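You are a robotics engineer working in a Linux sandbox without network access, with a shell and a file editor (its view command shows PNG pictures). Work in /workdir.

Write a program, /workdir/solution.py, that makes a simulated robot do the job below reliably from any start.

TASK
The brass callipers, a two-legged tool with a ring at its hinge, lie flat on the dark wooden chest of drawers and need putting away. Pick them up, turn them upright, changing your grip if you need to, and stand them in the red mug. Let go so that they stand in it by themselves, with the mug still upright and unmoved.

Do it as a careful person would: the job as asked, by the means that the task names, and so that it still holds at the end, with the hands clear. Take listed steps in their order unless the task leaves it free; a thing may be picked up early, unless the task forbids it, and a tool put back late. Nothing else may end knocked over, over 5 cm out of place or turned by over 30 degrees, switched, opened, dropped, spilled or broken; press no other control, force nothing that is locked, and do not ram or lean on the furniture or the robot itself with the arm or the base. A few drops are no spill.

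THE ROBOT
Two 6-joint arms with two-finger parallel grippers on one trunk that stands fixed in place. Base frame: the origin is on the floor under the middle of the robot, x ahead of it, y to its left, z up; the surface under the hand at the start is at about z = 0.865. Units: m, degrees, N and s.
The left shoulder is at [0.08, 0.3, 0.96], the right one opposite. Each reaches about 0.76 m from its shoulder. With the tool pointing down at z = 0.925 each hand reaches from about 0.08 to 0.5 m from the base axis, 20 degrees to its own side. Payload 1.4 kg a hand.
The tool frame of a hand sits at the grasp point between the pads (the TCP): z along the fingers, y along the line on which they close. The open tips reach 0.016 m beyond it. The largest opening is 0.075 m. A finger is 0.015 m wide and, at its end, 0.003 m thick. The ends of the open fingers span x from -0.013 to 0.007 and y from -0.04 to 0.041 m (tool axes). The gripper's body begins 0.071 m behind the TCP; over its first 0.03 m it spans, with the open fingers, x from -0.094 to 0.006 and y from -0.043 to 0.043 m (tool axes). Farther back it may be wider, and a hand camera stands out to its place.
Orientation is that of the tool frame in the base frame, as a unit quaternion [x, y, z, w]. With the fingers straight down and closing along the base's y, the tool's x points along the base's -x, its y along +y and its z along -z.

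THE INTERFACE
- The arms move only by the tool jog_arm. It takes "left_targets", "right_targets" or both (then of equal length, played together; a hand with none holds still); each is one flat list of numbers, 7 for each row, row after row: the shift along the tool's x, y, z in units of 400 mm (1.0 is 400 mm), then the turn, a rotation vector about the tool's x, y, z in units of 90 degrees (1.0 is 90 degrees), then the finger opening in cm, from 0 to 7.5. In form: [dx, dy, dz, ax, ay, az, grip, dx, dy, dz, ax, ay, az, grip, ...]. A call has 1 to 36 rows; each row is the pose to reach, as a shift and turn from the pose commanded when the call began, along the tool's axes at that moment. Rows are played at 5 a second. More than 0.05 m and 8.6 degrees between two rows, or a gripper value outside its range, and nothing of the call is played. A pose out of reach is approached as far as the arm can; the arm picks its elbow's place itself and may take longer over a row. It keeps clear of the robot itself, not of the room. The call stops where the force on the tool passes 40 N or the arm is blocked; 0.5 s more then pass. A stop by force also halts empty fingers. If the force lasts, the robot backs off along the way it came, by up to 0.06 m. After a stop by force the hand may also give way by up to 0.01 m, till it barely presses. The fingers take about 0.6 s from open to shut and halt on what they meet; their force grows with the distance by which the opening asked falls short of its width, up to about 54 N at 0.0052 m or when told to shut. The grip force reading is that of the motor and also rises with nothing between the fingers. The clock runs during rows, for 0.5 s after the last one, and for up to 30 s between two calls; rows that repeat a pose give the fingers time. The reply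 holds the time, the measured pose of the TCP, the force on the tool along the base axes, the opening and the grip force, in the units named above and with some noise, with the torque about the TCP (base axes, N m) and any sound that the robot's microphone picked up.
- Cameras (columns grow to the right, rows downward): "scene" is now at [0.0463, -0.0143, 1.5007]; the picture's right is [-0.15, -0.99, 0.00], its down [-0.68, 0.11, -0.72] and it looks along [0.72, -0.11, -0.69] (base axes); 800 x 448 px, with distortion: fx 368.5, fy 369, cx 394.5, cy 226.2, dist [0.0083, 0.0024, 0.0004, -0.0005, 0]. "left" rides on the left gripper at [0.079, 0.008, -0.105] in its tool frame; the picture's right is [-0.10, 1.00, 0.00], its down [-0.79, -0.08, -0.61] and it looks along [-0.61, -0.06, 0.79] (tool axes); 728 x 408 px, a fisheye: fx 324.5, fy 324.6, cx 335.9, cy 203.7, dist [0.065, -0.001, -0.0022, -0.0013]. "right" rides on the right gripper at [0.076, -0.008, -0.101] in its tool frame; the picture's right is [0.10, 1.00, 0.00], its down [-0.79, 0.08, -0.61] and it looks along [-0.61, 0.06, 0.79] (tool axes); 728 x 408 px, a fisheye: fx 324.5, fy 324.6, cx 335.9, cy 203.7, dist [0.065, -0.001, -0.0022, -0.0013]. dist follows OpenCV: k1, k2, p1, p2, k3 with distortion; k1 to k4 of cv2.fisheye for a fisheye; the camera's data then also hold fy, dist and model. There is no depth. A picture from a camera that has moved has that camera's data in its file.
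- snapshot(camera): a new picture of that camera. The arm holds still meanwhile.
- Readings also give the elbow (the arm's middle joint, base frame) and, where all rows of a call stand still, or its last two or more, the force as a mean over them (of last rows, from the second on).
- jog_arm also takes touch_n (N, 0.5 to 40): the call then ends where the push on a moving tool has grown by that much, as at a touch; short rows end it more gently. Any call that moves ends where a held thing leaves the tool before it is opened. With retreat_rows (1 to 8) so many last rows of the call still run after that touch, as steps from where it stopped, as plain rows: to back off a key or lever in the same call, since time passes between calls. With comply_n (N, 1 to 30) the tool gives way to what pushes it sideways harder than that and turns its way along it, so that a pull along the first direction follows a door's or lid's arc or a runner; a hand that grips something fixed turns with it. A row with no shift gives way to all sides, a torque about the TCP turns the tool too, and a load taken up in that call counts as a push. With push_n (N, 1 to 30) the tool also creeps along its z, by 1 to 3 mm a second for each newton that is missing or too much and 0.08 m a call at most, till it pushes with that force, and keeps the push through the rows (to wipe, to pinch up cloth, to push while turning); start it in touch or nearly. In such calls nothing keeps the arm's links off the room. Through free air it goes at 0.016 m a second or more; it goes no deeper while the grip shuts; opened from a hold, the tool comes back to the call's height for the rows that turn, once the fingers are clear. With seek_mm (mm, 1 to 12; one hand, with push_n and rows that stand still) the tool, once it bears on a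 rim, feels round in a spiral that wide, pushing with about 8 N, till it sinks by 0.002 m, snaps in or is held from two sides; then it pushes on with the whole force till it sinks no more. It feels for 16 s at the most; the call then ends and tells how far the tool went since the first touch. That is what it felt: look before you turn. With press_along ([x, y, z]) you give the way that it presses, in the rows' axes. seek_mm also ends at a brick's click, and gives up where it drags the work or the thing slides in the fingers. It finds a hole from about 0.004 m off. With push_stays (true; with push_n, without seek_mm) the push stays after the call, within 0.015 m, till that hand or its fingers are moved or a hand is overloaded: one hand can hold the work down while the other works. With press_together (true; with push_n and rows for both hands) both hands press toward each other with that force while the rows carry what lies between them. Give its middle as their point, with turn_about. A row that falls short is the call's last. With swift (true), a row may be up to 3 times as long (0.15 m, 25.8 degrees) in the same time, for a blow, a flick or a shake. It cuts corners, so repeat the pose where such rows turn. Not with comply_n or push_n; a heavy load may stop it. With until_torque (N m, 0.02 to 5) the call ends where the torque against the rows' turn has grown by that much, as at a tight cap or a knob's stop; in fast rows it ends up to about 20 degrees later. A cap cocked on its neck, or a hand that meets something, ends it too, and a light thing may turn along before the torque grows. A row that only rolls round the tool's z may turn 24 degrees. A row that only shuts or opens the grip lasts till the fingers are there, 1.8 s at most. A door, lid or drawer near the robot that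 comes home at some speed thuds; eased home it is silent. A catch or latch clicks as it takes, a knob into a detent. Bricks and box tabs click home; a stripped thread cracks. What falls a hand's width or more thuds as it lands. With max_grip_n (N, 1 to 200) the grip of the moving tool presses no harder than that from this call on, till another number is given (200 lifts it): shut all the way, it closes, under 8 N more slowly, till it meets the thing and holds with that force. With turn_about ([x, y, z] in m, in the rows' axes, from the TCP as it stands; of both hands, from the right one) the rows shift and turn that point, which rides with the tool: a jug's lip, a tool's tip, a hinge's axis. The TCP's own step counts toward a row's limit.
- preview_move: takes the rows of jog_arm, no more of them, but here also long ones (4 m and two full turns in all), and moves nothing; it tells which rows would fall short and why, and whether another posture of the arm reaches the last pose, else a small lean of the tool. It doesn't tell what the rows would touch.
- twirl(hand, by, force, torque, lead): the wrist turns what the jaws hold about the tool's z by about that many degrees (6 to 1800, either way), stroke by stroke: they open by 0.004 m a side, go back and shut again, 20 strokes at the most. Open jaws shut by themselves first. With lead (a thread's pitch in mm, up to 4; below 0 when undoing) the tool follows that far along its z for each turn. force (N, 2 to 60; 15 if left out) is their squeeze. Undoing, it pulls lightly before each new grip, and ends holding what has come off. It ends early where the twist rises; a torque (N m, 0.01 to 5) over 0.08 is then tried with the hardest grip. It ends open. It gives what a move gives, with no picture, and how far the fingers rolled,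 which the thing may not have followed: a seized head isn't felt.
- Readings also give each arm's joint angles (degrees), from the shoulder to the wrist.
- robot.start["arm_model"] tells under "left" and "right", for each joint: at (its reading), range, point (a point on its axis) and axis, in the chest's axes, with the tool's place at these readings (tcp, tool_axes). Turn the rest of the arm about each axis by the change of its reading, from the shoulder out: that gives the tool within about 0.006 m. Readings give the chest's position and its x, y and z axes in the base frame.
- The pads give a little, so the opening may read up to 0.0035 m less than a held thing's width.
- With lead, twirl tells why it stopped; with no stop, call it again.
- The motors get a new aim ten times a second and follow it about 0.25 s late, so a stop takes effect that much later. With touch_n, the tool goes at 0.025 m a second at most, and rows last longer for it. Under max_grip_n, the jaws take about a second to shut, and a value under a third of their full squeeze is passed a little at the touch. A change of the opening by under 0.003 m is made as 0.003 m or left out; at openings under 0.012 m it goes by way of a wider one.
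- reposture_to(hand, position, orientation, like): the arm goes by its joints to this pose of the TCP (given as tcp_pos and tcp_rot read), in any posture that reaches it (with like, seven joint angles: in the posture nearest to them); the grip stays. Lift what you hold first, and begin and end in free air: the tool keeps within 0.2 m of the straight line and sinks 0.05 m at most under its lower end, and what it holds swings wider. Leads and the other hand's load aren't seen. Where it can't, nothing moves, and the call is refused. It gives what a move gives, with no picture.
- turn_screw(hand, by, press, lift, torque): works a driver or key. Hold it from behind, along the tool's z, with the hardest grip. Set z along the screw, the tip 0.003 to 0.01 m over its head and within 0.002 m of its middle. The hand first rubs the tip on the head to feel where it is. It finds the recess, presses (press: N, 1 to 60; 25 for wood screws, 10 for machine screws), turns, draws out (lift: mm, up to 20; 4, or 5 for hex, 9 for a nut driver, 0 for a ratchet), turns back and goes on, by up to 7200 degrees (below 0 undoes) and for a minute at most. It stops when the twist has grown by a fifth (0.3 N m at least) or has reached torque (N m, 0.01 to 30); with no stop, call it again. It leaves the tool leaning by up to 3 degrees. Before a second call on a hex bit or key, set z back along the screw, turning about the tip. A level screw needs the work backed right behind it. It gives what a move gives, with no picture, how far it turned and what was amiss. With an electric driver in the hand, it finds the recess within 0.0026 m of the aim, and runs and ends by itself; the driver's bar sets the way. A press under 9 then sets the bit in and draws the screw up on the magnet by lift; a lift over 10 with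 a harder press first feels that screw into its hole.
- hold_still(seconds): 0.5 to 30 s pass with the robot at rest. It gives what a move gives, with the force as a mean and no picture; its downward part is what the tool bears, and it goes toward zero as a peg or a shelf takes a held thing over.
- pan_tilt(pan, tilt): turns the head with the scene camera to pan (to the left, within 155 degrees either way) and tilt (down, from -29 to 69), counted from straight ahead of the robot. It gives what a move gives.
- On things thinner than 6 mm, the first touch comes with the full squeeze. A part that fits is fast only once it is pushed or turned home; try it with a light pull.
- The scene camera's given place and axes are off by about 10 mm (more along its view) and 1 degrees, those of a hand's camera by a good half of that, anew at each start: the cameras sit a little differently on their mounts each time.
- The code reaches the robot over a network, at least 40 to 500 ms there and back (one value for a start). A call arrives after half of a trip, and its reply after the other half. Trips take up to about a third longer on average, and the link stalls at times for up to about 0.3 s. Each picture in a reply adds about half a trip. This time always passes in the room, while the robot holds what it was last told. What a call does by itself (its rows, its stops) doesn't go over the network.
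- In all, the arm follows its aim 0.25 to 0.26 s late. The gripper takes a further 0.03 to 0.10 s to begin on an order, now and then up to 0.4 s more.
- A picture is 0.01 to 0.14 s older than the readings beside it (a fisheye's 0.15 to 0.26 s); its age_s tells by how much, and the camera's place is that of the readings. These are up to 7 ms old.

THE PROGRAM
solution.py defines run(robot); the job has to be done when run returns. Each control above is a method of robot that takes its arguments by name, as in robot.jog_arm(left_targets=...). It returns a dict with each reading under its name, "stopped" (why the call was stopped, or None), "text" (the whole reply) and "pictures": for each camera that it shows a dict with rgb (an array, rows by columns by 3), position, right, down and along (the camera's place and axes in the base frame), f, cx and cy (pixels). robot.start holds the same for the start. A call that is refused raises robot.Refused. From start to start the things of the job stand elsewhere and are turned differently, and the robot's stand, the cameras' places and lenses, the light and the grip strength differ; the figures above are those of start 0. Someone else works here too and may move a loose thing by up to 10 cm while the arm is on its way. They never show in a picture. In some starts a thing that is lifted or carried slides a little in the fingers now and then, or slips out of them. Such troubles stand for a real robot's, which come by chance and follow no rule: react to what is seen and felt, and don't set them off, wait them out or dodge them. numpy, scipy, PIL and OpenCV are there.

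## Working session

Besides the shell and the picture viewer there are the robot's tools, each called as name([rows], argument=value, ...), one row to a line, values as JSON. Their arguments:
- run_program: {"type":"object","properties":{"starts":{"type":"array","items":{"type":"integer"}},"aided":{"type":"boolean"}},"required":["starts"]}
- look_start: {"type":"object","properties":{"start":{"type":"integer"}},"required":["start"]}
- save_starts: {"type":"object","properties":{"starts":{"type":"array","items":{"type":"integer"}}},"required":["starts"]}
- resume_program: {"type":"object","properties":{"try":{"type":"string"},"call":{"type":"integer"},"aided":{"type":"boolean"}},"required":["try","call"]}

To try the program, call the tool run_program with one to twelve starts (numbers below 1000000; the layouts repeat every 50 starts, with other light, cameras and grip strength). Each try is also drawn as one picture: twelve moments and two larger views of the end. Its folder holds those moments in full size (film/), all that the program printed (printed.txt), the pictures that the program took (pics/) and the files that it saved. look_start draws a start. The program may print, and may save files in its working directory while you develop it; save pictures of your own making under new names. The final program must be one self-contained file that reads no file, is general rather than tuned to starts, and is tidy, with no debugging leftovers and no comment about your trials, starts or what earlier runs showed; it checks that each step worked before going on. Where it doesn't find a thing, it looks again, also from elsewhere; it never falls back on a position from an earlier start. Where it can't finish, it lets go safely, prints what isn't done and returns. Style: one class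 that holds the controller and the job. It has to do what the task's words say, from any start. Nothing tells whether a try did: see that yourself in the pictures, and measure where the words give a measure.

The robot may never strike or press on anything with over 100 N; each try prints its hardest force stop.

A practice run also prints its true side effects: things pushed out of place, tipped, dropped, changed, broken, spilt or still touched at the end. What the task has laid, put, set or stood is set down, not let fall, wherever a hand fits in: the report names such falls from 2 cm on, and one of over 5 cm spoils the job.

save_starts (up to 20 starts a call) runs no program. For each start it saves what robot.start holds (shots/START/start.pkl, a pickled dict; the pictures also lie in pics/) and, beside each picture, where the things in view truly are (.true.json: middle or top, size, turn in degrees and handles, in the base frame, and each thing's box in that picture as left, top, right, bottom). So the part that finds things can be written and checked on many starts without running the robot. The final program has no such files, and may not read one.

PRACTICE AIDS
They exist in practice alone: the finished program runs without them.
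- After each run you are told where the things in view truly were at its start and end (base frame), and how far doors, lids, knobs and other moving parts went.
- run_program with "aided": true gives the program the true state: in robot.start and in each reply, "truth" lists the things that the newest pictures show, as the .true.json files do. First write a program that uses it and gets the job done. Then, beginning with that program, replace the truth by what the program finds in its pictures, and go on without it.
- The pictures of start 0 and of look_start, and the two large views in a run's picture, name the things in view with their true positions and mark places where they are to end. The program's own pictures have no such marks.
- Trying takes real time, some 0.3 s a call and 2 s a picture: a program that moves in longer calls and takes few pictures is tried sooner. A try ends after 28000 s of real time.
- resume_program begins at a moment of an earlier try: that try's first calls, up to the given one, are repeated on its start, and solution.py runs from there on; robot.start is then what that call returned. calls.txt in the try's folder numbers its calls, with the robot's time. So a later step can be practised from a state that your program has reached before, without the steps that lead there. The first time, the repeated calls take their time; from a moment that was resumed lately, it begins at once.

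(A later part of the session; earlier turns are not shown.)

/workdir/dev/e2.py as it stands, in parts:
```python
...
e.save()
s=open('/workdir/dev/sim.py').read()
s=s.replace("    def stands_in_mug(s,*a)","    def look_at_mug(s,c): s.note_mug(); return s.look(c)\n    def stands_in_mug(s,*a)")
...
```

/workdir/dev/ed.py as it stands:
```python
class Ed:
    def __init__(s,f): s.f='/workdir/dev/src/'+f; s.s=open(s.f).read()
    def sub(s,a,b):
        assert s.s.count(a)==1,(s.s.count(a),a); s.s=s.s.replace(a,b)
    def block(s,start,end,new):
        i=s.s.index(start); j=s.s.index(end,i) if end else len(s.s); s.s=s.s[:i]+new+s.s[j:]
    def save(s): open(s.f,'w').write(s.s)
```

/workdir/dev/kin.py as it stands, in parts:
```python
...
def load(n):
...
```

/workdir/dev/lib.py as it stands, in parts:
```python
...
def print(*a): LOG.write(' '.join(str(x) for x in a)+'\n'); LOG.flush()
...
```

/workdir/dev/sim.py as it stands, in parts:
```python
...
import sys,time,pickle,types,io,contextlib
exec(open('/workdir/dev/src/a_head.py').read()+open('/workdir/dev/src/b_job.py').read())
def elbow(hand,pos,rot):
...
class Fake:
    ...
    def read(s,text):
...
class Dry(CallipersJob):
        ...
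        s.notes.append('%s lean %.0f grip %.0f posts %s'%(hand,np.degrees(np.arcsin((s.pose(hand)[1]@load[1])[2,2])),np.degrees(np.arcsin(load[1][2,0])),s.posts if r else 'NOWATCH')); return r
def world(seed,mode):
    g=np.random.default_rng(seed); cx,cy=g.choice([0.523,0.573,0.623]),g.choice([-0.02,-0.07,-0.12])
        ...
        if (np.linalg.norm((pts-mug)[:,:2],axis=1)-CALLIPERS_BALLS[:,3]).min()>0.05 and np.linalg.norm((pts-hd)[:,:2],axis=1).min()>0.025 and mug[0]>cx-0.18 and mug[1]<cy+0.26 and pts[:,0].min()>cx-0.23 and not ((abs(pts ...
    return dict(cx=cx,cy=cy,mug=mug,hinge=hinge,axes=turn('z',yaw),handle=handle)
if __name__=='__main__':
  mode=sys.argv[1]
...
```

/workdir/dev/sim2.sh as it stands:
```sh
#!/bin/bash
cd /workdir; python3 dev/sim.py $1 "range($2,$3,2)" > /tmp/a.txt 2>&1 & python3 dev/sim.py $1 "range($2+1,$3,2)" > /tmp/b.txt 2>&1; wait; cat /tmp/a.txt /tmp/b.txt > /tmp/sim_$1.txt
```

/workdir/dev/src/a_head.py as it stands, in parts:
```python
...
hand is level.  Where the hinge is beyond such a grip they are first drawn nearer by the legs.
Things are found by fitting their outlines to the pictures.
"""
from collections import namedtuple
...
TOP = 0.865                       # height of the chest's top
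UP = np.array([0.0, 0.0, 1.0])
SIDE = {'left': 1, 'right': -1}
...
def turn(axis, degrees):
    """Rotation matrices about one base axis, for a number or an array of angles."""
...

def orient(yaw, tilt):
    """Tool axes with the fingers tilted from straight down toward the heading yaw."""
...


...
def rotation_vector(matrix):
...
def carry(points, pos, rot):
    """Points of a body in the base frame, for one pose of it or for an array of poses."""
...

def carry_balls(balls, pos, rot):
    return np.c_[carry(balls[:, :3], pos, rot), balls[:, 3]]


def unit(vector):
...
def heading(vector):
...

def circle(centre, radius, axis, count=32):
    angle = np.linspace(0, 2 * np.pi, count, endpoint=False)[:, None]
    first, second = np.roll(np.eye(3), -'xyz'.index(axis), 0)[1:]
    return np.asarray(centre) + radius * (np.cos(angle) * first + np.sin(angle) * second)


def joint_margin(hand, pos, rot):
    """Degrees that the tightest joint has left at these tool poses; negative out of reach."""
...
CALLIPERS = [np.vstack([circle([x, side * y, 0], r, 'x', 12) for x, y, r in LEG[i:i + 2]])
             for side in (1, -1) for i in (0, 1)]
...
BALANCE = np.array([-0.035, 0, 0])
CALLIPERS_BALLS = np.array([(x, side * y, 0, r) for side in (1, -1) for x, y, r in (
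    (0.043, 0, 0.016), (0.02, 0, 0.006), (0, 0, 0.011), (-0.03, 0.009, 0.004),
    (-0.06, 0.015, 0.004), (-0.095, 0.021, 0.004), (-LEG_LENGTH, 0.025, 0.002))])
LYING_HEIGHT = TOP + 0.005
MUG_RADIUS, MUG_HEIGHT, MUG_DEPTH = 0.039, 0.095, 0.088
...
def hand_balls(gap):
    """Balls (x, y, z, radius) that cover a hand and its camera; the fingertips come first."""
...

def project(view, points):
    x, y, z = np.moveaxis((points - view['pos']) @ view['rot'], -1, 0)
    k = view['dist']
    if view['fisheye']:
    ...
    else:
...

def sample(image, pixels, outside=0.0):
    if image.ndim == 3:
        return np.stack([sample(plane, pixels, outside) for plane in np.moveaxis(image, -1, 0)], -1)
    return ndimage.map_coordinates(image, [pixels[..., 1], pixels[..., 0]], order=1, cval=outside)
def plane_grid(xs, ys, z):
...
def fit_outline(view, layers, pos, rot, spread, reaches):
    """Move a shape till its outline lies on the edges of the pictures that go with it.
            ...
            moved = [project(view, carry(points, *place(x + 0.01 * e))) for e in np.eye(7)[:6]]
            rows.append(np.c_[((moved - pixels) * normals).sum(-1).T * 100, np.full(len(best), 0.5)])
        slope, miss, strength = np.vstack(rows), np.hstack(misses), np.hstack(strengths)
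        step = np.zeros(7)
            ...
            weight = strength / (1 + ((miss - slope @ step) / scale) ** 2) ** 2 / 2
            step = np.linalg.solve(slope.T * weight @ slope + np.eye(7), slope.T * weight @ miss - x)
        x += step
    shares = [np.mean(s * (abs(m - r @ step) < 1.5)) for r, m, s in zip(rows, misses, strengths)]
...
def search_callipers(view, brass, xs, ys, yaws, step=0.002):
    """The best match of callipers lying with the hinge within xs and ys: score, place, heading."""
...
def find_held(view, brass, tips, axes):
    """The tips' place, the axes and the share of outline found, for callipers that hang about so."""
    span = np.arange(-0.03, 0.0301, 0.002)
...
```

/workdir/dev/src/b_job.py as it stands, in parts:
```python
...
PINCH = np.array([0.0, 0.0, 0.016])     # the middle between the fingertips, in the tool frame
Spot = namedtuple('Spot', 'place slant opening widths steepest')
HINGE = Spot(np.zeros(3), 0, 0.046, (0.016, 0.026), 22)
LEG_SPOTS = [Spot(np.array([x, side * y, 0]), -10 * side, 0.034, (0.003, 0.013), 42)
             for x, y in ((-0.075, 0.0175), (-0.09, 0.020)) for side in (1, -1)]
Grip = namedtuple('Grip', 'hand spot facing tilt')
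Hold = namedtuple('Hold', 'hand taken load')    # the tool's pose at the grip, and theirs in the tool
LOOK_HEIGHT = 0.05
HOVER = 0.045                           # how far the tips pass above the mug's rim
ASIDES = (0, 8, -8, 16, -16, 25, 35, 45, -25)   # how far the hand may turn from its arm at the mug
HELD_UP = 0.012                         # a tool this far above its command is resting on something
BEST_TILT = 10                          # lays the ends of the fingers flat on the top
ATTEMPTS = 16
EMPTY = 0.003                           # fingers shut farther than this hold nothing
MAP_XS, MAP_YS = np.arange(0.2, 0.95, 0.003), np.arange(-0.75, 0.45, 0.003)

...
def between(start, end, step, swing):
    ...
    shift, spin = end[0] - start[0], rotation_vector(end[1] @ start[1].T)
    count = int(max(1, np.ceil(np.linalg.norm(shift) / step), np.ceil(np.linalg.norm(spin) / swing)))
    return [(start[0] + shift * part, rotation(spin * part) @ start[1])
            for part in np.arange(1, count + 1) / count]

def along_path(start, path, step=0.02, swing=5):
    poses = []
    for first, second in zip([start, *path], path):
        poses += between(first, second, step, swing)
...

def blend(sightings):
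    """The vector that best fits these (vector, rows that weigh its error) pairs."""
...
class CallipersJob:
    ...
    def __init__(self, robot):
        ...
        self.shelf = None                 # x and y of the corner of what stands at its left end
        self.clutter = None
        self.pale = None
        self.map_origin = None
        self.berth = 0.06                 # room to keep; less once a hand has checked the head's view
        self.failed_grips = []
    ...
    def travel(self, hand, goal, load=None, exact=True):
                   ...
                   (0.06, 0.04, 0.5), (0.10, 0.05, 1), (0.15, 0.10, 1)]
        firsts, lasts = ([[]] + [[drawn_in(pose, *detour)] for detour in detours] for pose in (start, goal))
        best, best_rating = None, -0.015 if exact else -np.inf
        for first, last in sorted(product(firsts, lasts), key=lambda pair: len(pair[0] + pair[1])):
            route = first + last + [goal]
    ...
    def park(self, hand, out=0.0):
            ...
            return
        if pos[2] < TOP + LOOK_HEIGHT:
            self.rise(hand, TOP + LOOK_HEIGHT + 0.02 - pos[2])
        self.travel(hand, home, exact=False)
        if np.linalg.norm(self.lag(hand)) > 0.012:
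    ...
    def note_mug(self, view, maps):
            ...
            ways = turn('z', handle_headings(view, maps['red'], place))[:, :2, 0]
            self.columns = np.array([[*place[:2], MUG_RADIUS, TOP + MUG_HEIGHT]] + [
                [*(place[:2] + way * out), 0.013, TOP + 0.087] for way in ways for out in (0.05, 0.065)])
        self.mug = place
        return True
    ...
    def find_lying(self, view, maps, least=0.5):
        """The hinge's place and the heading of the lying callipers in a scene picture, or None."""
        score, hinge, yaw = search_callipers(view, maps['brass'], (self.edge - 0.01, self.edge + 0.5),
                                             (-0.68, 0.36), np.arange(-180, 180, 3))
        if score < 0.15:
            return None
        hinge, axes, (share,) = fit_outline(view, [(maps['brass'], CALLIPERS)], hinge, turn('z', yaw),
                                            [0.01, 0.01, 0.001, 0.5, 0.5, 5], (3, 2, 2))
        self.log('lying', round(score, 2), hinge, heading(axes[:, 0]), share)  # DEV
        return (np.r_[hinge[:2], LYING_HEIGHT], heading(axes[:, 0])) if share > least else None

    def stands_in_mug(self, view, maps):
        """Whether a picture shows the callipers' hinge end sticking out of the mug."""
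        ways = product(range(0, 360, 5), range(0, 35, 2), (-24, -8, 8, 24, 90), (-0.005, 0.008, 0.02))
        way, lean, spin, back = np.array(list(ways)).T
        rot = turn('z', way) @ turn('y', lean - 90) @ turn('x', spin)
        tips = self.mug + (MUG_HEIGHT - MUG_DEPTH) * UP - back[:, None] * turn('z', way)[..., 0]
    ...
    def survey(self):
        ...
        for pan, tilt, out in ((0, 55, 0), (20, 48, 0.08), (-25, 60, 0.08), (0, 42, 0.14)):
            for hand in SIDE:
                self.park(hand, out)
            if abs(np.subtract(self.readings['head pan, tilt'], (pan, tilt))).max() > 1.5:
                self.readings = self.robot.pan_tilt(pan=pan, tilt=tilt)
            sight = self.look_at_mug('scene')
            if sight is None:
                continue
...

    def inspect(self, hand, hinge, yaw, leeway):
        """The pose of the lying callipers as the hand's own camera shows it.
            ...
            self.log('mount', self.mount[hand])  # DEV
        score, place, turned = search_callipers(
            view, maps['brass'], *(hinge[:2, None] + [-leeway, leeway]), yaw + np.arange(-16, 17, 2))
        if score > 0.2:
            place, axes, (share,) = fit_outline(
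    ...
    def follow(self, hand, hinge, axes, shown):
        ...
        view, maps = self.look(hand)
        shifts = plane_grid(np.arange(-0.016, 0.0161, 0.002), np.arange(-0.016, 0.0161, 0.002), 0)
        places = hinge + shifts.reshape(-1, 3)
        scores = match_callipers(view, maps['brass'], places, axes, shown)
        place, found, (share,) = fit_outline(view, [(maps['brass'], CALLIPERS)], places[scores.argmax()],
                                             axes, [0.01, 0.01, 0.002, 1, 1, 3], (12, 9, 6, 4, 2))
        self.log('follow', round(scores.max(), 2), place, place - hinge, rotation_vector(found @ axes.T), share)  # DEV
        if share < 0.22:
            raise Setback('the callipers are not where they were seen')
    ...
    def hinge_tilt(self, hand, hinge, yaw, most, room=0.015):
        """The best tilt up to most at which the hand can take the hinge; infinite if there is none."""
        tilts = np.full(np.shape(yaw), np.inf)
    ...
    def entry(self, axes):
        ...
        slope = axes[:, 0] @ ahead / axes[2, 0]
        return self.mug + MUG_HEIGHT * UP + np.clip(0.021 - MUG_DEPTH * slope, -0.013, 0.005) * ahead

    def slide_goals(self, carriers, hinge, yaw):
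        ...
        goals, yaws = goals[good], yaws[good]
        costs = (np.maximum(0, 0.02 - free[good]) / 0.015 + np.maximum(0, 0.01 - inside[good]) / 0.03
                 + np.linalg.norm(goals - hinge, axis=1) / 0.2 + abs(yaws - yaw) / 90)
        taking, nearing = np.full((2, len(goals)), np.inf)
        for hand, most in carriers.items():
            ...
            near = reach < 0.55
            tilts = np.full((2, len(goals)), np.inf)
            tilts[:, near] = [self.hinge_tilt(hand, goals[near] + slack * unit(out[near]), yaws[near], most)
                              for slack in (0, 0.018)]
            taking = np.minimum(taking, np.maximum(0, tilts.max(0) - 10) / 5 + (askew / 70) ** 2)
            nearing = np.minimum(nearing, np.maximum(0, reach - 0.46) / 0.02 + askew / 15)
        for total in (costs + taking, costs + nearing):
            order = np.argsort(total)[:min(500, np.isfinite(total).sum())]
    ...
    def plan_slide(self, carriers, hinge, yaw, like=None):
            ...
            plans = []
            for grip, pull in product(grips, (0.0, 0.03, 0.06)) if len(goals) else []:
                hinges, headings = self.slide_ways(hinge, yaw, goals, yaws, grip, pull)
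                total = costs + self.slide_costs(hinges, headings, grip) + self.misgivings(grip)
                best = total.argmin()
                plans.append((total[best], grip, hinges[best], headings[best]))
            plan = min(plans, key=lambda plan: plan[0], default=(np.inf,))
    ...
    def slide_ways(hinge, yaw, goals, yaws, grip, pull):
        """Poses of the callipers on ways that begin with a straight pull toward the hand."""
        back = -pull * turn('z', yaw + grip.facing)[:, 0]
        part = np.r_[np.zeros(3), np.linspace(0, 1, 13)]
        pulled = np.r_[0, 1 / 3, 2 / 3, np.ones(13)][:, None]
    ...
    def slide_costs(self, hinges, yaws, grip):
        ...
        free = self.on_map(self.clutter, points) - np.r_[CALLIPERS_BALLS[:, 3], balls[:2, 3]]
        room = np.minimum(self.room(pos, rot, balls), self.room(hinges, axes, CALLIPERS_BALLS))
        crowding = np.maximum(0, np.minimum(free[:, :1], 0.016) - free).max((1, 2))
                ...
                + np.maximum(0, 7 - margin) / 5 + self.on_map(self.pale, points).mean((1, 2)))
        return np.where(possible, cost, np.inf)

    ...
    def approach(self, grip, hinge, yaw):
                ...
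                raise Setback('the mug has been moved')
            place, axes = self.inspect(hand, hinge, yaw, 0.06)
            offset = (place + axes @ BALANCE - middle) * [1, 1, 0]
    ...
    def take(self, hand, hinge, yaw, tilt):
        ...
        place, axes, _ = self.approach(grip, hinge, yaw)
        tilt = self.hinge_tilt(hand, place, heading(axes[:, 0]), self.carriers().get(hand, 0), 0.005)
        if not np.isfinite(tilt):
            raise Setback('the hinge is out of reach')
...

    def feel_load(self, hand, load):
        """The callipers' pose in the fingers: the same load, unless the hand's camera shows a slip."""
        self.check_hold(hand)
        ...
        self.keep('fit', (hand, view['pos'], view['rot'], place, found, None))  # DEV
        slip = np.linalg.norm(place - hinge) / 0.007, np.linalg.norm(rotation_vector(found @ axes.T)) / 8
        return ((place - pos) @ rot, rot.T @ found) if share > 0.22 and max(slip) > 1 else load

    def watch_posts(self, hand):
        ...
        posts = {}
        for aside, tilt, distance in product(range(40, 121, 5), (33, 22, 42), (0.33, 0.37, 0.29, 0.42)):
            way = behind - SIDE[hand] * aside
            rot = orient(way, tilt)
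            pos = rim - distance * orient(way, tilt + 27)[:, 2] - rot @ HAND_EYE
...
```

```bash
cd /workdir; for d in runs/01[3-8]*; do if grep -q 'left the tool\|slipped' $d/log.txt; then echo "== $d"; awk '/^miss/{m=NR} {L[NR]=$0} /^SETBACK.*(left the tool|slipped)/{for(i=NR-4;i<=NR;i++)print substr(L[i],1,110); w=1} w&&/snap scene/{print substr($0,1,100); w=0}' $d/log.txt; fi; done
```

```text
== runs/013_start28
TROUBLE stopped in row 7 (right hand): the held thing left the tool; the commanded pose is now the measured on
#42 t60 r (0.485, 0.036, 1.045) err (0.000, 0.000, 0.100) (0.000, 0.000, 0.000) F (-0.500, -0.200, 0.000) gap 
#43 t62 r (0.485, 0.036, 1.045) err (-0.100, 0.200, 0.100) (-0.000, -0.000, 0.100) F (-1.600, -1.700, -1.300) 
#44 t63 r (0.485, 0.036, 1.075) err (-0.100, -1.300, 2.500) (0.100, -0.300, -0.100) F (-10.800, -6.700, -7.900
SETBACK stopped in row 7 (right hand): the held thing left the tool; the commanded pose is now the measured on
#46 snap scene ((0.511, 0.025, 0.871), -68.000, 89) (0.463, 0.174, 0.872)
== runs/013_start3
TROUBLE stopped in row 4 (right hand): the held thing left the tool; the commanded pose is now the measured on
#103 t127 r (0.532, -0.032, 1.004) err (0.100, -0.100, 0.000) (0.000, 0.000, 0.000) F (2.000, 0.300, -0.100) g
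#104 t129 r (0.532, -0.032, 1.004) err (-0.100, -0.300, 0.400) (-0.100, 0.100, -0.000) F (-2.500, -1.800, -0.5
#105 t130 r (0.532, -0.032, 1.034) err (-0.600, -0.800, 4.300) (0.200, -0.300, -0.100) F (-7.400, -5.500, -6.0
SETBACK stopped in row 4 (right hand): the held thing left the tool; the commanded pose is now the measured on
#107 snap scene ((0.508, -0.065, 0.870), -57.000, 90) (0.564, 0.090, 0.872)
== runs/013_start4
TROUBLE stopped in row 5 (right hand): the held thing left the tool; the commanded pose is now the measured on
#50 t70 r (0.490, -0.115, 0.917) err (0.100, -0.100, 0.000) (0.000, 0.000, 0.000) F (0.300, 0.900, 0.100) gap 
#51 t72 r (0.490, -0.115, 0.917) err (0.100, -0.400, 0.900) (0.000, 0.000, 0.000) F (1.100, 0.000, -0.600) gap
#52 t73 r (0.490, -0.115, 0.947) err (-0.100, -0.500, -4.100) (-0.200, 0.800, 0.000) F (7.700, 4.100, 1.400) g
SETBACK stopped in row 5 (right hand): the held thing left the tool; the commanded pose is now the measured on
#54 snap scene ((0.476, -0.143, 0.870), -26.000, 90) (0.487, 0.204, 0.872)
TROUBLE stopped in row 5 (right hand): the held thing left the tool; the commanded pose is now the measured on
#133 t163 r (0.493, -0.110, 0.928) err (-0.100, 0.400, -0.200) (0.000, 0.000, 0.000) F (-0.500, 0.100, -0.500)
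#134 t164 r (0.493, -0.110, 0.928) err (-0.100, 0.500, -0.200) (0.100, 0.100, 0.200) F (-4.000, -1.600, -1.200
#135 t166 r (0.493, -0.110, 0.958) err (-1.000, 0.600, -10.100) (-0.500, 1.300, 0.200) F (6.700, 2.700, 1.800)
SETBACK stopped in row 5 (right hand): the held thing left the tool; the commanded pose is now the measured on
#137 snap scene ((0.481, -0.136, 0.870), -22.000, 90) (0.487, 0.204, 0.872)
== runs/014_start4
TROUBLE stopped in row 5 (right hand): the held thing left the tool; the commanded pose is now the measured on
#566 t686 r at 495 -122 938.4 lag 0 0 -0 r0.0 g0.0 
#567 t687 r at 495 -122 938.5 lag 0 0 0 r0.2 g46.4 
#568 t688 r at 495 -121 962.0 lag -0 0 -7 r0.9 g46.4 
SETBACK stopped in row 5 (right hand): the held thing left the tool; the commanded pose is now the measured on
#570 snap scene [0.483, -0.144, 0.87] y-25 t90 [0.487, 0.204]
TROUBLE stopped in row 5 (right hand): the held thing left the tool; the commanded pose is now the measured on
#595 t718 r at 497 -114 915.1 lag 0 -0 -0 r0.2 g0.0 
#596 t720 r at 497 -114 915.9 lag 0 0 1 r0.1 g46.4 
#597 t721 r at 497 -114 935.9 lag 0 -1 -9 r1.1 g46.4 
SETBACK stopped in row 5 (right hand): the held thing left the tool; the commanded pose is now the measured on
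#599 snap scene [0.484, -0.142, 0.87] y-24 t90 [0.487, 0.204]
== runs/017_start19
follow 0.790 [0.5096, -0.1622, 0.8737] [-3.3, -0.8, 0.3]mm [0.1206, -0.0995, 0.0141] 0.426
miss [1.5, -1.1, -0.7]mm
#52 t77 r at 507 -161 884.1 lag -1 -1 0 r0.4 g20.8 
#53 t79 r at 509 -161 926.9 lag 0 -1 -7 r0.5 g0.0 ['stopped in row 5 (right hand): the held thing left the too
SETBACK stopped in row 5 (right hand): the held thing left the tool; the commanded pose is now the measured on
#58 snap scene [0.48, -0.165, 0.87] y-89 t90 [0.486, 0.078]
== runs/017_start22
#80 t133 r at 490 -104 931.3 lag 0 -1 0 r0.6 g20.6 
#81 snap right [0.474, -0.146, 0.914] y-25 t90 None
gripped [0.2, 0.5, 0.1]mm [3.5, -0.1, -0.3] 0.428
#82 t137 r at 478 -107 1057.6 lag -11 -4 3 r19.6 g0.0 ['stopped in row 10 (right hand): the held thing left th
SETBACK stopped in row 10 (right hand): the held thing left the tool; the commanded pose is now the measured o
#87 snap scene [0.514, -0.058, 0.87] y-30 t90 None
#128 t204 r at 496 -122 937.9 lag -1 1 1 r0.5 g20.6 
#129 snap right [0.479, -0.157, 0.92] y-28 t89 None
gripped [0.8, 0.4, 0.6]mm [2.5, 0.9, -0.8] 0.412
#130 t208 r at 484 -128 1075.7 lag -13 -6 21 r12.9 g0.0 ['stopped in row 11 (right hand): the held thing left 
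SETBACK stopped in row 11 (right hand): the held thing left the tool; the commanded pose is now the measured o
#135 snap scene [0.544, -0.052, 0.87] y-40 t90 None
== runs/017_start28
follow 0.860 [0.4923, -0.1092, 0.8716] [-1.7, -0.2, -0.7]mm [-0.2192, -0.5181, -0.0075] 0.495
miss [0.0, -1.1, 0.7]mm
#38 t54 r at 491 -107 883.2 lag -0 3 5 r0.6 g20.6 
#39 t56 r at 491 -107 924.6 lag -0 2 -3 r0.4 g0.0 ['stopped in row 5 (right hand): the held thing left the too
SETBACK stopped in row 5 (right hand): the held thing left the tool; the commanded pose is now the measured on
#44 snap scene [0.463, -0.111, 0.87] y-88 t90 None
== runs/018_start23
follow 0.820 [0.4875, -0.1309, 0.8716] [-0.6, 0.2, 0.5]mm [0.2324, -0.7792, 0.2018] 0.457
miss [0.4, 0.2, -0.5]mm
#38 t49 r at 486 -130 882.0 lag -0 0 5 r0.5 g20.7 
#39 t51 r at 487 -129 928.5 lag 0 1 2 r0.5 g0.0 ['stopped in row 5 (right hand): the held thing left the tool;
SETBACK stopped in row 5 (right hand): the held thing left the tool; the commanded pose is now the measured on
#44 snap scene [0.454, -0.126, 0.87] y-89 t90 [0.562, 0.166]
```

```bash
cd /workdir; python3 - <<'EOF'
s=open('dev/sim.py').read()
s=s.replace("def world(seed,mode):","""    def turn_upright(s,hand,load):
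        r=s.robot; w=r.w
        if w.get('slips'):
            w['slips']-=1; g=w['g']; h0=w['hinge'].copy(); y0=heading(w['axes'][:,0])
            for _ in range(200):
                yaw=y0+g.normal(0,18); hinge=np.r_[h0[:2],LYING_HEIGHT]+turn('z',y0+g.normal(0,18))[:,0]*g.uniform(0.03,0.14)
                pts=carry(CALLIPERS_BALLS[:,:3],hinge,turn('z',yaw)); hd=w['mug']+turn('z',w['handle'])[:,0]*0.065
                if (np.linalg.norm((pts-w['mug'])[:,:2],axis=1)-CALLIPERS_BALLS[:,3]).min()>0.04 and np.linalg.norm((pts-hd)[:,:2],axis=1).min()>0.015: break
            w['hinge'],w['axes']=hinge,turn('z',yaw); r.held=None; r.gap[hand]=0; s.readings=r.read('')
            s.notes.append('SLIP(%.2f,%.2f,%.0f)'%(*hinge[:2],yaw)); raise Setback('slip')
        CallipersJob.turn_upright(s,hand,load)
def world(seed,mode):""")
s=s.replace("handle=handle)\nif","handle=handle,g=g,slips=2*(mode=='slip'))\nif")
open('dev/sim.py','w').write(s)
EOF
time timeout 570 dev/sim2.sh slip 0 50; cut -c1-4 /tmp/sim_slip.txt | sort | uniq -c; grep '^FAIL' /tmp/sim_slip.txt | cut -c1-400
```

```text
      5 FAIL
     45 OK* 
FAIL 18 c(0.62,-0.07) mug(0.57,0.05,30) cal(0.66,-0.07,0)  | r [-90, -20] f0 t22 ->[0.51, -0.13] yaw 30 (2.9) | SLIP(0.57,-0.08,24) | r [-75, 18] f0 t6 ->[0.51, -0.14] yaw 54 (1.2) | SLIP(0.60,-0.07,105) ['no way to bring the callipers within reach', 'slip'] 10s
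FAIL 30 c(0.52,-0.02) mug(0.42,0.07,213) cal(0.56,-0.02,0)  | r [-90, -20] f0 t6 ->[0.48, -0.08] yaw 0 (0.8) | SLIP(0.55,-0.05,-17) | r [-90, -20] f0 t6 ->[0.49, -0.09] yaw -7 (1.4) | SLIP(0.59,-0.11,11) ['no way to bring the callipers within reach', 'slip'] 83s
FAIL 32 c(0.62,-0.02) mug(0.54,0.12,116) cal(0.66,-0.02,0)  | r [-90, -20] f0 t26 ->[0.49, -0.09] yaw 60 (3.3) | SLIP(0.54,0.02,90) ['no way to bring the callipers within reach', 'slip'] 27s
FAIL 25 c(0.57,-0.02) mug(0.40,0.09,132) cal(0.61,-0.02,0)  | r [-90, -20] f0 t18 ->[0.49, -0.08] yaw 0 (1.9) | SLIP(0.53,-0.09,19) | SLIP(0.66,-0.05,54) ['no way to bring the callipers within reach', 'slip'] 57s
FAIL 41 c(0.57,-0.12) mug(0.52,-0.02,298) cal(0.61,-0.12,0)  ['no way to bring the callipers within reach'] 45s
real	5m10.897s
user	9m26.435s
sys	0m36.830s
```

```bash
cd /workdir; for d in runs/01[3-8]*; do if grep -q 'SETBACK the callipers \(are not where\|have been\)' $d/log.txt; then echo "== $d"; awk '/snap scene/{if(w){print "   -> " substr($0,1,90); w=0}; p=$0} /^plan/{q=p} /^SETBACK the callipers (are not|have been)/{print substr(prev,1,90); w=1} /^lying/{prev=p}' $d/log.txt; fi; done; python3 - <<'EOF'
import json,glob,numpy as np
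rows=[]
for s in range(30):
    f=glob.glob(f'/workdir/shots/{s}/*scene*.true.json')+glob.glob(f'/workdir/shots/{s}/pics/*scene*.true.json')
    if not f: continue
    t=json.load(open(f[0])); t=t if isinstance(t,list) else t.get('things',t)
    d={x['name']:x for x in t}; c=d['brass map callipers']; m=d.get('red mug')
    if not m: continue
    u,v=np.subtract(m['top'][:2],c['centre'][:2]); a=np.radians(m['yaw'])
    rows.append((round(v,3),round(u,3),m['yaw'],round(v+0.072*np.sin(a),3),s))
for r in sorted(rows)[:10]: print(r)
EOF
```

```text
== runs/013_start3
#32 snap scene ((0.486, -0.182, 0.870), -92.000, 90) (0.564, 0.090, 0.872)
   -> #42 snap scene ((0.495, -0.096, 0.870), -64.000, 90) (0.564, 0.090, 0.872)
== runs/013_start4
#137 snap scene ((0.481, -0.136, 0.870), -22.000, 90) (0.487, 0.204, 0.872)
== runs/014_start11
#33 snap scene [0.496, -0.146, 0.87] y-90 t90 [0.544, 0.142]
   -> #42 snap scene [0.564, -0.143, 0.87] y-89 t90 [0.544, 0.142]
== runs/014_start3
#35 snap scene [0.544, -0.157, 0.87] y-84 t90 [0.564, 0.09]
   -> #36 snap scene [0.544, -0.157, 0.87] y-84 t90 [0.564, 0.09]
== runs/014_start7
#11 snap scene [0.573, -0.02, 0.872] y-90 t88 [0.53, 0.099]
   -> #16 snap scene [0.573, -0.02, 0.872] y-90 t88 [0.53, 0.099]
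#16 snap scene [0.573, -0.02, 0.872] y-90 t88 [0.53, 0.099]
   -> #21 snap scene [0.573, -0.02, 0.872] y-90 t88 [0.53, 0.099]
== runs/015_start0
#26 snap scene [0.44, -0.082, 0.87] y-91 t90 [0.493, 0.105]
   -> #35 snap scene [0.437, -0.009, 0.87] y-70 t90 [0.493, 0.105]
== runs/015_start4
#31 snap scene [0.513, -0.072, 0.87] y-28 t90 [0.487, 0.204]
   -> #32 snap scene [0.513, -0.072, 0.87] y-28 t90 [0.487, 0.204]
== runs/016_start6
#31 snap scene [0.46, -0.129, 0.87] y-90 t90 [0.438, 0.076]
   -> #40 snap scene [0.452, -0.055, 0.87] y-81 t90 [0.438, 0.076]
== runs/017_start17
#25 snap scene [0.457, -0.112, 0.87] y-90 t90 [0.371, 0.166]
   -> #34 snap scene [0.441, -0.05, 0.87] y-78 t90 [0.371, 0.166]
== runs/017_start22
#37 snap scene [0.482, -0.189, 0.87] y-30 t90 None
   -> #47 snap scene [0.507, -0.102, 0.87] y-26 t90 None
== runs/018_start26
#27 snap scene [0.463, -0.133, 0.87] y-90 t90 None
   -> #36 snap scene [0.463, -0.061, 0.87] y-75 t90 [0.498, 0.175]
== runs/018_start29
#26 snap scene [0.481, -0.134, 0.87] y-91 t90 [0.54, 0.155]
   -> #31 snap scene [0.515, -0.054, 0.87] y-74 t90 [0.54, 0.155]
(np.float64(0.076), np.float64(-0.173), 97.0, np.float64(0.147), 21)
(np.float64(0.098), np.float64(-0.069), -7.0, np.float64(0.089), 2)
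(np.float64(0.101), np.float64(-0.111), 108.0, np.float64(0.169), 16)
(np.float64(0.102), np.float64(-0.163), -99.0, np.float64(0.031), 12)
(np.float64(0.116), np.float64(-0.01), 97.0, np.float64(0.187), 27)
(np.float64(0.119), np.float64(-0.043), -7.0, np.float64(0.11), 7)
(np.float64(0.125), np.float64(-0.083), 6.0, np.float64(0.133), 24)
(np.float64(0.125), np.float64(-0.067), -26.0, np.float64(0.093), 14)
(np.float64(0.125), np.float64(-0.03), -166.0, np.float64(0.108), 0)
(np.float64(0.141), np.float64(-0.072), -90.0, np.float64(0.069), 18)
```

```bash
cd /workdir; cat > /tmp/e.py <<'EOF'
import sys; sys.path.insert(0,'/workdir/dev')
from ed import Ed
e=Ed('a_head.py')
e.sub('''Things are found by fitting their outlines to the pictures.
"""''','''Things are found by fitting their outlines to the pictures, and the free hand's camera guides
the tips into the mug.  After every slide or setback the job goes on from a fresh look.

A pose is a place and a matrix of axes; a load is the callipers' pose in the tool frame.
Units are metres and degrees.
"""''')
e.sub('''            rows.append(np.c_[((moved - pixels) * normals).sum(-1).T * 100, np.full(len(best), 0.5)])
''','''            outward = ((moved - pixels) * normals).sum(-1).T / 0.01
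            rows.append(np.c_[outward, np.full(len(best), 0.5)])
''')
e.sub('''            step = np.linalg.solve(slope.T * weight @ slope + np.eye(7), slope.T * weight @ miss - x)
''','''            weighted = slope.T * weight
            step = np.linalg.solve(weighted @ slope + np.eye(7), weighted @ miss - x)
''')
e.sub('''    """The tips' place, the axes and the share of outline found, for callipers that hang about so."""''',
'''    """The tips' place, the axes and the share of outline found, for hanging callipers."""''')
e.sub('''def orient(yaw, tilt):''','''def orient(yaw, tilt):''')
e.sub('''def circle(centre, radius, axis, count=32):
''','''def circle(centre, radius, axis, count=32):
    """Points of a circle round one of the axes."""
''')
e.sub('''def project(view, points):
''','''def project(view, points):
    """The pixels at which the camera sees these points."""
''')
e.sub('''def sample(image, pixels, outside=0.0):
''','''def sample(image, pixels, outside=0.0):
    """The image's values at these pixels."""
''')
e.sub('''def carry_balls(balls, pos, rot):
''','''def carry_balls(balls, pos, rot):
    """The same for balls (x, y, z, radius) and one pose."""
''')
e.save()

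e=Ed('b_job.py')
e.sub('''Spot = namedtuple('Spot', 'place slant opening widths steepest')
''','''
# A spot to grip: its place on the callipers, the fingers' turn and opening, the widths that
# they may close to, and their greatest tilt.
Spot = namedtuple('Spot', 'place slant opening widths steepest')
''')
e.sub('''Grip = namedtuple('Grip', 'hand spot facing tilt')
Hold = namedtuple('Hold', 'hand taken load')    # the tool's pose at the grip, and theirs in the tool
LOOK_HEIGHT = 0.05
HOVER = 0.045                           # how far the tips pass above the mug's rim
ASIDES = (0, 8, -8, 16, -16, 25, 35, 45, -25)   # how far the hand may turn from its arm at the mug
HELD_UP = 0.012                         # a tool this far above its command is resting on something
BEST_TILT = 10                          # lays the ends of the fingers flat on the top
ATTEMPTS = 16
EMPTY = 0.003                           # fingers shut farther than this hold nothing
''','''Grip = namedtuple('Grip', 'hand spot facing tilt')      # facing: 0 toward the ring, 180 the tips
Hold = namedtuple('Hold', 'hand taken load')            # taken: the tool's pose as it gripped

ATTEMPTS = 16
LOW = TOP + 0.05                        # a hand under this height rises before it travels
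HOVER = 0.045                           # how far the tips pass above the mug's rim
HELD_UP = 0.012                         # a tool this far above its command is resting on something
BEST_TILT = 10                          # lays the ends of the fingers flat on the top
EMPTY = 0.003                           # fingers shut farther than this hold nothing
ASIDES = (0, 8, -8, 16, -16, 25, 35, 45, -25)   # how far the hand may turn from its arm at the mug
''')
e.sub('''        if pos[2] < TOP + LOOK_HEIGHT:
            self.rise(hand, TOP + LOOK_HEIGHT + 0.02 - pos[2])
''','''        if pos[2] < LOW:
            self.rise(hand, LOW + 0.02 - pos[2])
''')
e.sub('''    count = int(max(1, np.ceil(np.linalg.norm(shift) / step), np.ceil(np.linalg.norm(spin) / swing)))
''','''    count = int(np.ceil(max(1, np.linalg.norm(shift) / step, np.linalg.norm(spin) / swing)))
''')
e.sub('''def along_path(start, path, step=0.02, swing=5):
''','''def along_path(start, path, step=0.02, swing=5):
    """The places and the axes of such poses all along a path."""
''')
e.sub('''# room to keep; less once a hand has checked the head's view''','''# room to keep; less once scene_shift is known''')
e.sub('''        self.clutter = None
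        self.pale = None
''','''        self.clutter = None               # map of the top: distance to the nearest other thing
        self.pale = None                  # map of the top: where brass is hard to see
''')
e.sub('''        firsts, lasts = ([[]] + [[drawn_in(pose, *detour)] for detour in detours] for pose in (start, goal))
''','''        firsts, lasts = ([[]] + [[drawn_in(pose, *detour)] for detour in detours]
                         for pose in (start, goal))
''')
e.sub('''            self.columns = np.array([[*place[:2], MUG_RADIUS, TOP + MUG_HEIGHT]] + [
                [*(place[:2] + way * out), 0.013, TOP + 0.087] for way in ways for out in (0.05, 0.065)])
''','''            handle = [[*(place[:2] + way * out), 0.013, TOP + 0.087]
                      for way, out in product(ways, (0.05, 0.065))]
            self.columns = np.array([[*place[:2], MUG_RADIUS, TOP + MUG_HEIGHT], *handle])
''')
e.sub('''        score, hinge, yaw = search_callipers(view, maps['brass'], (self.edge - 0.01, self.edge + 0.5),
                                             (-0.68, 0.36), np.arange(-180, 180, 3))
''','''        xs, ys = (self.edge - 0.01, self.edge + 0.5), (-0.68, 0.36)
        score, hinge, yaw = search_callipers(view, maps['brass'], xs, ys, np.arange(-180, 180, 3))
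''')
e.sub('''        hinge, axes, (share,) = fit_outline(view, [(maps['brass'], CALLIPERS)], hinge, turn('z', yaw),
                                            [0.01, 0.01, 0.001, 0.5, 0.5, 5], (3, 2, 2))
''','''        hinge, axes, (share,) = fit_outline(
            view, [(maps['brass'], CALLIPERS)], hinge, turn('z', yaw),
            [0.01, 0.01, 0.001, 0.5, 0.5, 5], (3, 2, 2))
''')
e.sub('''        ways = product(range(0, 360, 5), range(0, 35, 2), (-24, -8, 8, 24, 90), (-0.005, 0.008, 0.02))
        way, lean, spin, back = np.array(list(ways)).T
''','''        way, lean, spin, back = np.array(list(product(
            range(0, 360, 5), range(0, 35, 2), (-24, -8, 8, 24, 90), (-0.005, 0.008, 0.02)))).T
''')
e.sub('''    def inspect(self, hand, hinge, yaw, leeway):''','''    def inspect(self, hand, hinge, yaw):''')
e.sub('''        score, place, turned = search_callipers(
            view, maps['brass'], *(hinge[:2, None] + [-leeway, leeway]), yaw + np.arange(-16, 17, 2))
''','''        xs, ys = hinge[:2, None] + [-0.06, 0.06]
        yaws = yaw + np.arange(-16, 17, 2)
        score, place, turned = search_callipers(view, maps['brass'], xs, ys, yaws)
''')
e.sub("self.inspect(hand, hinge, yaw, 0.06)","self.inspect(hand, hinge, yaw)")
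e.sub('''        shifts = plane_grid(np.arange(-0.016, 0.0161, 0.002), np.arange(-0.016, 0.0161, 0.002), 0)
        places = hinge + shifts.reshape(-1, 3)
''','''        span = np.arange(-0.016, 0.0161, 0.002)
        places = hinge + plane_grid(span, span, 0).reshape(-1, 3)
''')
e.sub('''        place, found, (share,) = fit_outline(view, [(maps['brass'], CALLIPERS)], places[scores.argmax()],
                                             axes, [0.01, 0.01, 0.002, 1, 1, 3], (12, 9, 6, 4, 2))
''','''        place, found, (share,) = fit_outline(
            view, [(maps['brass'], CALLIPERS)], places[scores.argmax()], axes,
            [0.01, 0.01, 0.002, 1, 1, 3], (12, 9, 6, 4, 2))
''')
e.sub('''"""The best tilt up to most at which the hand can take the hinge; infinite if there is none."""''',
      '''"""The best tilt up to most at which the hand can take the hinge; infinite for none."""''')
e.sub('''        return self.mug + MUG_HEIGHT * UP + np.clip(0.021 - MUG_DEPTH * slope, -0.013, 0.005) * ahead
''','''        off_centre = np.clip(0.021 - MUG_DEPTH * slope, -0.013, 0.005)
        return self.mug + MUG_HEIGHT * UP + off_centre * ahead
''')
e.sub('''        costs = (np.maximum(0, 0.02 - free[good]) / 0.015 + np.maximum(0, 0.01 - inside[good]) / 0.03
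                 + np.linalg.norm(goals - hinge, axis=1) / 0.2 + abs(yaws - yaw) / 90)
''','''        costs = (short_of(0.02, free[good]) / 0.015 + short_of(0.01, inside[good]) / 0.03
                 + np.linalg.norm(goals - hinge, axis=1) / 0.2 + abs(yaws - yaw) / 90)
''')
e.sub('''            tilts = np.full((2, len(goals)), np.inf)
            tilts[:, near] = [self.hinge_tilt(hand, goals[near] + slack * unit(out[near]), yaws[near], most)
                              for slack in (0, 0.018)]
            taking = np.minimum(taking, np.maximum(0, tilts.max(0) - 10) / 5 + (askew / 70) ** 2)
            nearing = np.minimum(nearing, np.maximum(0, reach - 0.46) / 0.02 + askew / 15)
''','''            tilts = np.full(len(goals), np.inf)
            tilts[near] = np.maximum(*(self.hinge_tilt(hand, places[near], yaws[near], most)
                                       for places in (goals, goals + 0.018 * unit(out))))
            taking = np.minimum(taking, short_of(tilts, BEST_TILT) / 5 + (askew / 70) ** 2)
            nearing = np.minimum(nearing, short_of(reach, 0.46) / 0.02 + askew / 15)
''')
e.sub('''        for hand in SIDE:
            for facing in (0, 180):
                for spot in (*LEG_SPOTS, HINGE):
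                    grips = [Grip(hand, spot, facing, tilt) for tilt in range(6, spot.steepest + 1, 4)]
                    yield from [grip for grip in grips if self.grip_fits(hinge, yaw, grip, 0.006)][:3:2]
''','''        for hand, facing, spot in product(SIDE, (0, 180), (*LEG_SPOTS, HINGE)):
            grips = [Grip(hand, spot, facing, tilt) for tilt in range(6, spot.steepest + 1, 4)]
            yield from [grip for grip in grips if self.grip_fits(hinge, yaw, grip, 0.006)][:3:2]
''')
e.block('''        room = np.minimum(self.room(pos, rot, balls), self.room(hinges, axes, CALLIPERS_BALLS))''','''        return np.where(possible, cost, np.inf)''',
'''        hand_room, own_room = self.room(pos, rot, balls), self.room(hinges, axes, CALLIPERS_BALLS)
        room = np.minimum(hand_room, own_room)
        crowding = short_of(np.minimum(free[:, :1], 0.016), free).max((1, 2))
        nearness = short_of(np.minimum(room[:, :1], 0.03), room).max(1)
        overhang = short_of(self.edge + 0.015, fingertips[..., 0]).max((1, 2))
        balance = (hinges + axes @ BALANCE)[..., 0] - self.edge
        margin = joint_margin(grip.hand, pos, rot).min(1)
        possible = ((margin > 3) & (crowding < 0.018) & (overhang < 0.03)
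                    & (hand_room.min(1) > 0.005)
                    & (own_room.min(1) > np.minimum(own_room[:, 0] - 0.003, 0.005))
                    & (balance.min(1) >= np.minimum(balance[:, 0], 0.04)))
        cost = (crowding / 0.008 + nearness / 0.012 + overhang / 0.015 + grip.tilt / 30
                + short_of(0.025, room[:, 0]) / 0.01 + 0.3 * (grip.hand == 'left')
                + short_of(7, margin) / 5 + self.on_map(self.pale, points).mean((1, 2)))
''')
e.sub('''def blend(sightings):''','''def short_of(wanted, actual):
    """By how much actual falls short of wanted; zero where it does not."""
    return np.maximum(0, wanted - actual)


def blend(sightings):''')
e.sub('''        tilt = self.hinge_tilt(hand, place, heading(axes[:, 0]), self.carriers().get(hand, 0), 0.005)
''','''        most = self.carriers().get(hand, 0)
        tilt = self.hinge_tilt(hand, place, heading(axes[:, 0]), most, 0.005)
''')
e.sub('''"""The callipers' pose in the fingers: the same load, unless the hand's camera shows a slip."""''',
      '''"""The same load, unless the hand's own camera shows that it has slipped."""''')
e.sub('''        slip = np.linalg.norm(place - hinge) / 0.007, np.linalg.norm(rotation_vector(found @ axes.T)) / 8
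        return ((place - pos) @ rot, rot.T @ found) if share > 0.22 and max(slip) > 1 else load
''','''        slipped = (np.linalg.norm(place - hinge) > 0.007
                   or np.linalg.norm(rotation_vector(found @ axes.T)) > 8)
        return ((place - pos) @ rot, rot.T @ found) if slipped and share > 0.22 else load
''')
e.sub('''        for aside, tilt, distance in product(range(40, 121, 5), (33, 22, 42), (0.33, 0.37, 0.29, 0.42)):
''','''        for aside, tilt, distance in product(range(40, 121, 5), (33, 22, 42),
                                             (0.33, 0.37, 0.29, 0.42)):
''')
e.s=e.s.replace('feel_load','check_load')
e.save()
EOF
python3 /tmp/e.py; sed -i 's/feel_load/check_load/' dev/sim.py; dev/build.sh; for f in a_head b_job; do grep -v '# DEV$' dev/src/$f.py | awk -v f=$f 'length>100{print f": "length": "$0}'; done; python3 dev/sim.py slip "[41,30]" | cut -c1-400
```

```text
1373 solution.py
OK*  41 c(0.57,-0.12) mug(0.52,-0.02,298) cal(0.61,-0.12,0)  | r [-90, -20] f0 t14 ->[0.52, -0.18] yaw 0 (3.2) | SLIP(0.58,-0.20,2) | r [-75, 18] f0 t6 ->[0.52, -0.17] yaw 2 (0.6) | SLIP(0.64,-0.20,-22) | r [-90, -20] f0 t14 ->[0.51, -0.17] yaw -12 (1.4) | right lean 11 grip 10 posts (40, 42)/(85, 42) ['slip'] 7s
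FAIL 30 c(0.52,-0.02) mug(0.42,0.07,213) cal(0.56,-0.02,0)  | r [-90, -20] f0 t6 ->[0.48, -0.08] yaw 0 (0.8) | SLIP(0.55,-0.05,-17) | r [-90, -20] f0 t6 ->[0.49, -0.09] yaw -7 (1.4) | SLIP(0.59,-0.11,11) ['no way to bring the callipers within reach', 'slip'] 84s
```

```bash
cd /workdir; cat > /tmp/d.py <<'EOF'
import sys; sys.argv=['x']; __name__='m'
exec(open('/workdir/dev/sim.py').read().replace("if __name__=='__main__':","if 0:"))
w=world(30,'slip'); w['hinge']=np.array([0.59,-0.11,LYING_HEIGHT]); w['axes']=turn('z',11)
front_edge=lambda v:w['cx']-0.22; shelf_corner=lambda *a:np.array([w['cx']-0.09,w['cy']+0.305])
j=Dry(Fake(w)); hinge,yaw=j.survey(); c=j.carriers(); print(c)
grips=list(j.sliding_grips(hinge,yaw)); print([(g.hand,g.spot.place[:2].tolist(),g.facing,g.tilt) for g in grips])
for goals,yaws,costs in j.slide_goals(c,hinge,yaw):
    print(len(goals),goals[:5,:2].round(2).tolist(),yaws[:5],costs[:5], goals.min(0), goals.max(0))
    for g in grips:
        h,y=j.slide_ways(hinge,yaw,goals,yaws,g,0.03); pos,rot=grip_pose(h,y,g)
        print(g.hand,g.tilt,(joint_margin(g.hand,pos,rot).min(1)>3).sum(),(j.room(pos,rot,hand_balls(g.spot.opening)).min(1)>0.005).sum(),np.isfinite(j.slide_costs(h,y,g)).sum())
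EOF
python3 /tmp/d.py
```

```text
{'left': 16, 'right': 16}
[('left', [-0.075, 0.0175], 0, 42), ('left', [-0.09, 0.02], 0, 42), ('right', [-0.075, 0.0175], 0, 10), ('right', [-0.075, 0.0175], 0, 18), ('right', [-0.075, -0.0175], 0, 10), ('right', [-0.075, -0.0175], 0, 18), ('right', [-0.09, 0.02], 0, 6), ('right', [-0.09, 0.02], 0, 14), ('right', [-0.09, -0.02], 0, 6), ('right', [-0.09, -0.02], 0, 14)]
500 [[0.47, -0.08], [0.47, -0.06], [0.47, -0.05], [0.46, -0.08], [0.47, -0.06]] [11. 11. 11. 11. 21.] [0.67896326 0.713085   0.75552638 0.75844436 0.76778765] [ 0.35  -0.275  0.87 ] [0.56 0.13 0.87]
left 42 297 332 0
left 42 296 334 0
right 10 474 384 0
right 18 466 354 0
right 10 480 453 0
right 18 468 439 0
right 6 477 388 0
right 14 467 350 0
right 6 480 456 0
right 14 470 440 0
500 [[0.46, -0.06], [0.44, -0.08], [0.44, -0.06], [0.44, -0.05], [0.46, -0.08]] [31. 31. 31. 31. 31.] [0.95040354 1.04916963 1.05414649 1.1860441  1.31427916] [ 0.365 -0.17   0.87 ] [0.53 0.13 0.87]
left 42 362 324 0
left 42 358 336 0
right 10 445 330 0
right 18 442 323 0
right 10 462 386 0
right 18 460 387 0
right 6 445 324 0
right 14 442 327 0
right 6 462 386 0
right 14 460 394 0
```

```bash
cd /workdir; cat > /tmp/e.py <<'EOF'
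import sys; sys.path.insert(0,'/workdir/dev')
from ed import Ed
e=Ed('b_job.py')
e.sub('''            for grip, pull in product(grips, (0.0, 0.03, 0.06)) if len(goals) else []:
                hinges, headings = self.slide_ways(hinge, yaw, goals, yaws, grip, pull)
''','''            for grip, pull in product(grips, FIRST_PULLS) if len(goals) else []:
                hinges, headings = self.slide_ways(hinge, yaw, goals, yaws, grip, pull)
''')
e.sub('''        """Poses of the callipers on ways that begin with a straight pull toward the hand."""
        back = -pull * turn('z', yaw + grip.facing)[:, 0]
''','''        """Poses of the callipers on ways that begin with a straight pull, back or aside."""
        back = turn('z', yaw + grip.facing) @ pull
''')
e.sub('''ASIDES = (''','''FIRST_PULLS = ((0, 0, 0), (-0.03, 0, 0), (-0.06, 0, 0), (0, 0.04, 0), (0, -0.04, 0))
ASIDES = (''')
e.sub('''                total = costs + self.slide_costs(hinges, headings, grip) + self.misgivings(grip)
''','''                total = costs + self.slide_costs(hinges, headings, grip)
                total += self.misgivings(grip) + abs(pull[1]) / 0.04
''')
e.save()
EOF
python3 /tmp/e.py; dev/build.sh; python3 dev/sim.py slip "[30,25,32,18]" | cut -c1-400
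```

```text
1375 solution.py
OK*  30 c(0.52,-0.02) mug(0.42,0.07,213) cal(0.56,-0.02,0)  | r [-90, -20] f0 t6 ->[0.48, -0.08] yaw 0 (0.8) | SLIP(0.55,-0.05,-17) | r [-90, -20] f0 t6 ->[0.49, -0.09] yaw -7 (1.4) | SLIP(0.59,-0.11,11) | r [-75, -18] f0 t10 ->[0.47, -0.06] yaw 11 (3.4) | right lean 11 grip 10 posts (75, 42)/(120, 33) ['slip'] 16s
FAIL 25 c(0.57,-0.02) mug(0.40,0.09,132) cal(0.61,-0.02,0)  | r [-90, -20] f0 t18 ->[0.49, -0.08] yaw 0 (1.9) | SLIP(0.53,-0.09,19) | SLIP(0.66,-0.05,54) ['no way to bring the callipers within reach', 'slip'] 100s
OK*  32 c(0.62,-0.02) mug(0.54,0.12,116) cal(0.66,-0.02,0)  | r [-90, -20] f0 t26 ->[0.49, -0.09] yaw 60 (3.3) | SLIP(0.54,0.02,90) | r [-75, 18] f0 t18 ->[0.46, -0.04] yaw 90 (5.3) | SLIP(0.48,0.05,71) | r [-75, 18] f0 t6 ->[0.48, -0.07] yaw 71 (3.2) | right lean 11 grip 10 posts (40, 42)/(85, 33) ['slip'] 6s
FAIL 18 c(0.62,-0.07) mug(0.57,0.05,30) cal(0.66,-0.07,0)  | r [-90, -20] f0 t22 ->[0.51, -0.13] yaw 30 (2.9) | SLIP(0.57,-0.08,24) | r [-75, 18] f0 t6 ->[0.51, -0.14] yaw 54 (1.2) | SLIP(0.60,-0.07,105) ['no way to bring the callipers within reach', 'slip'] 14s
```

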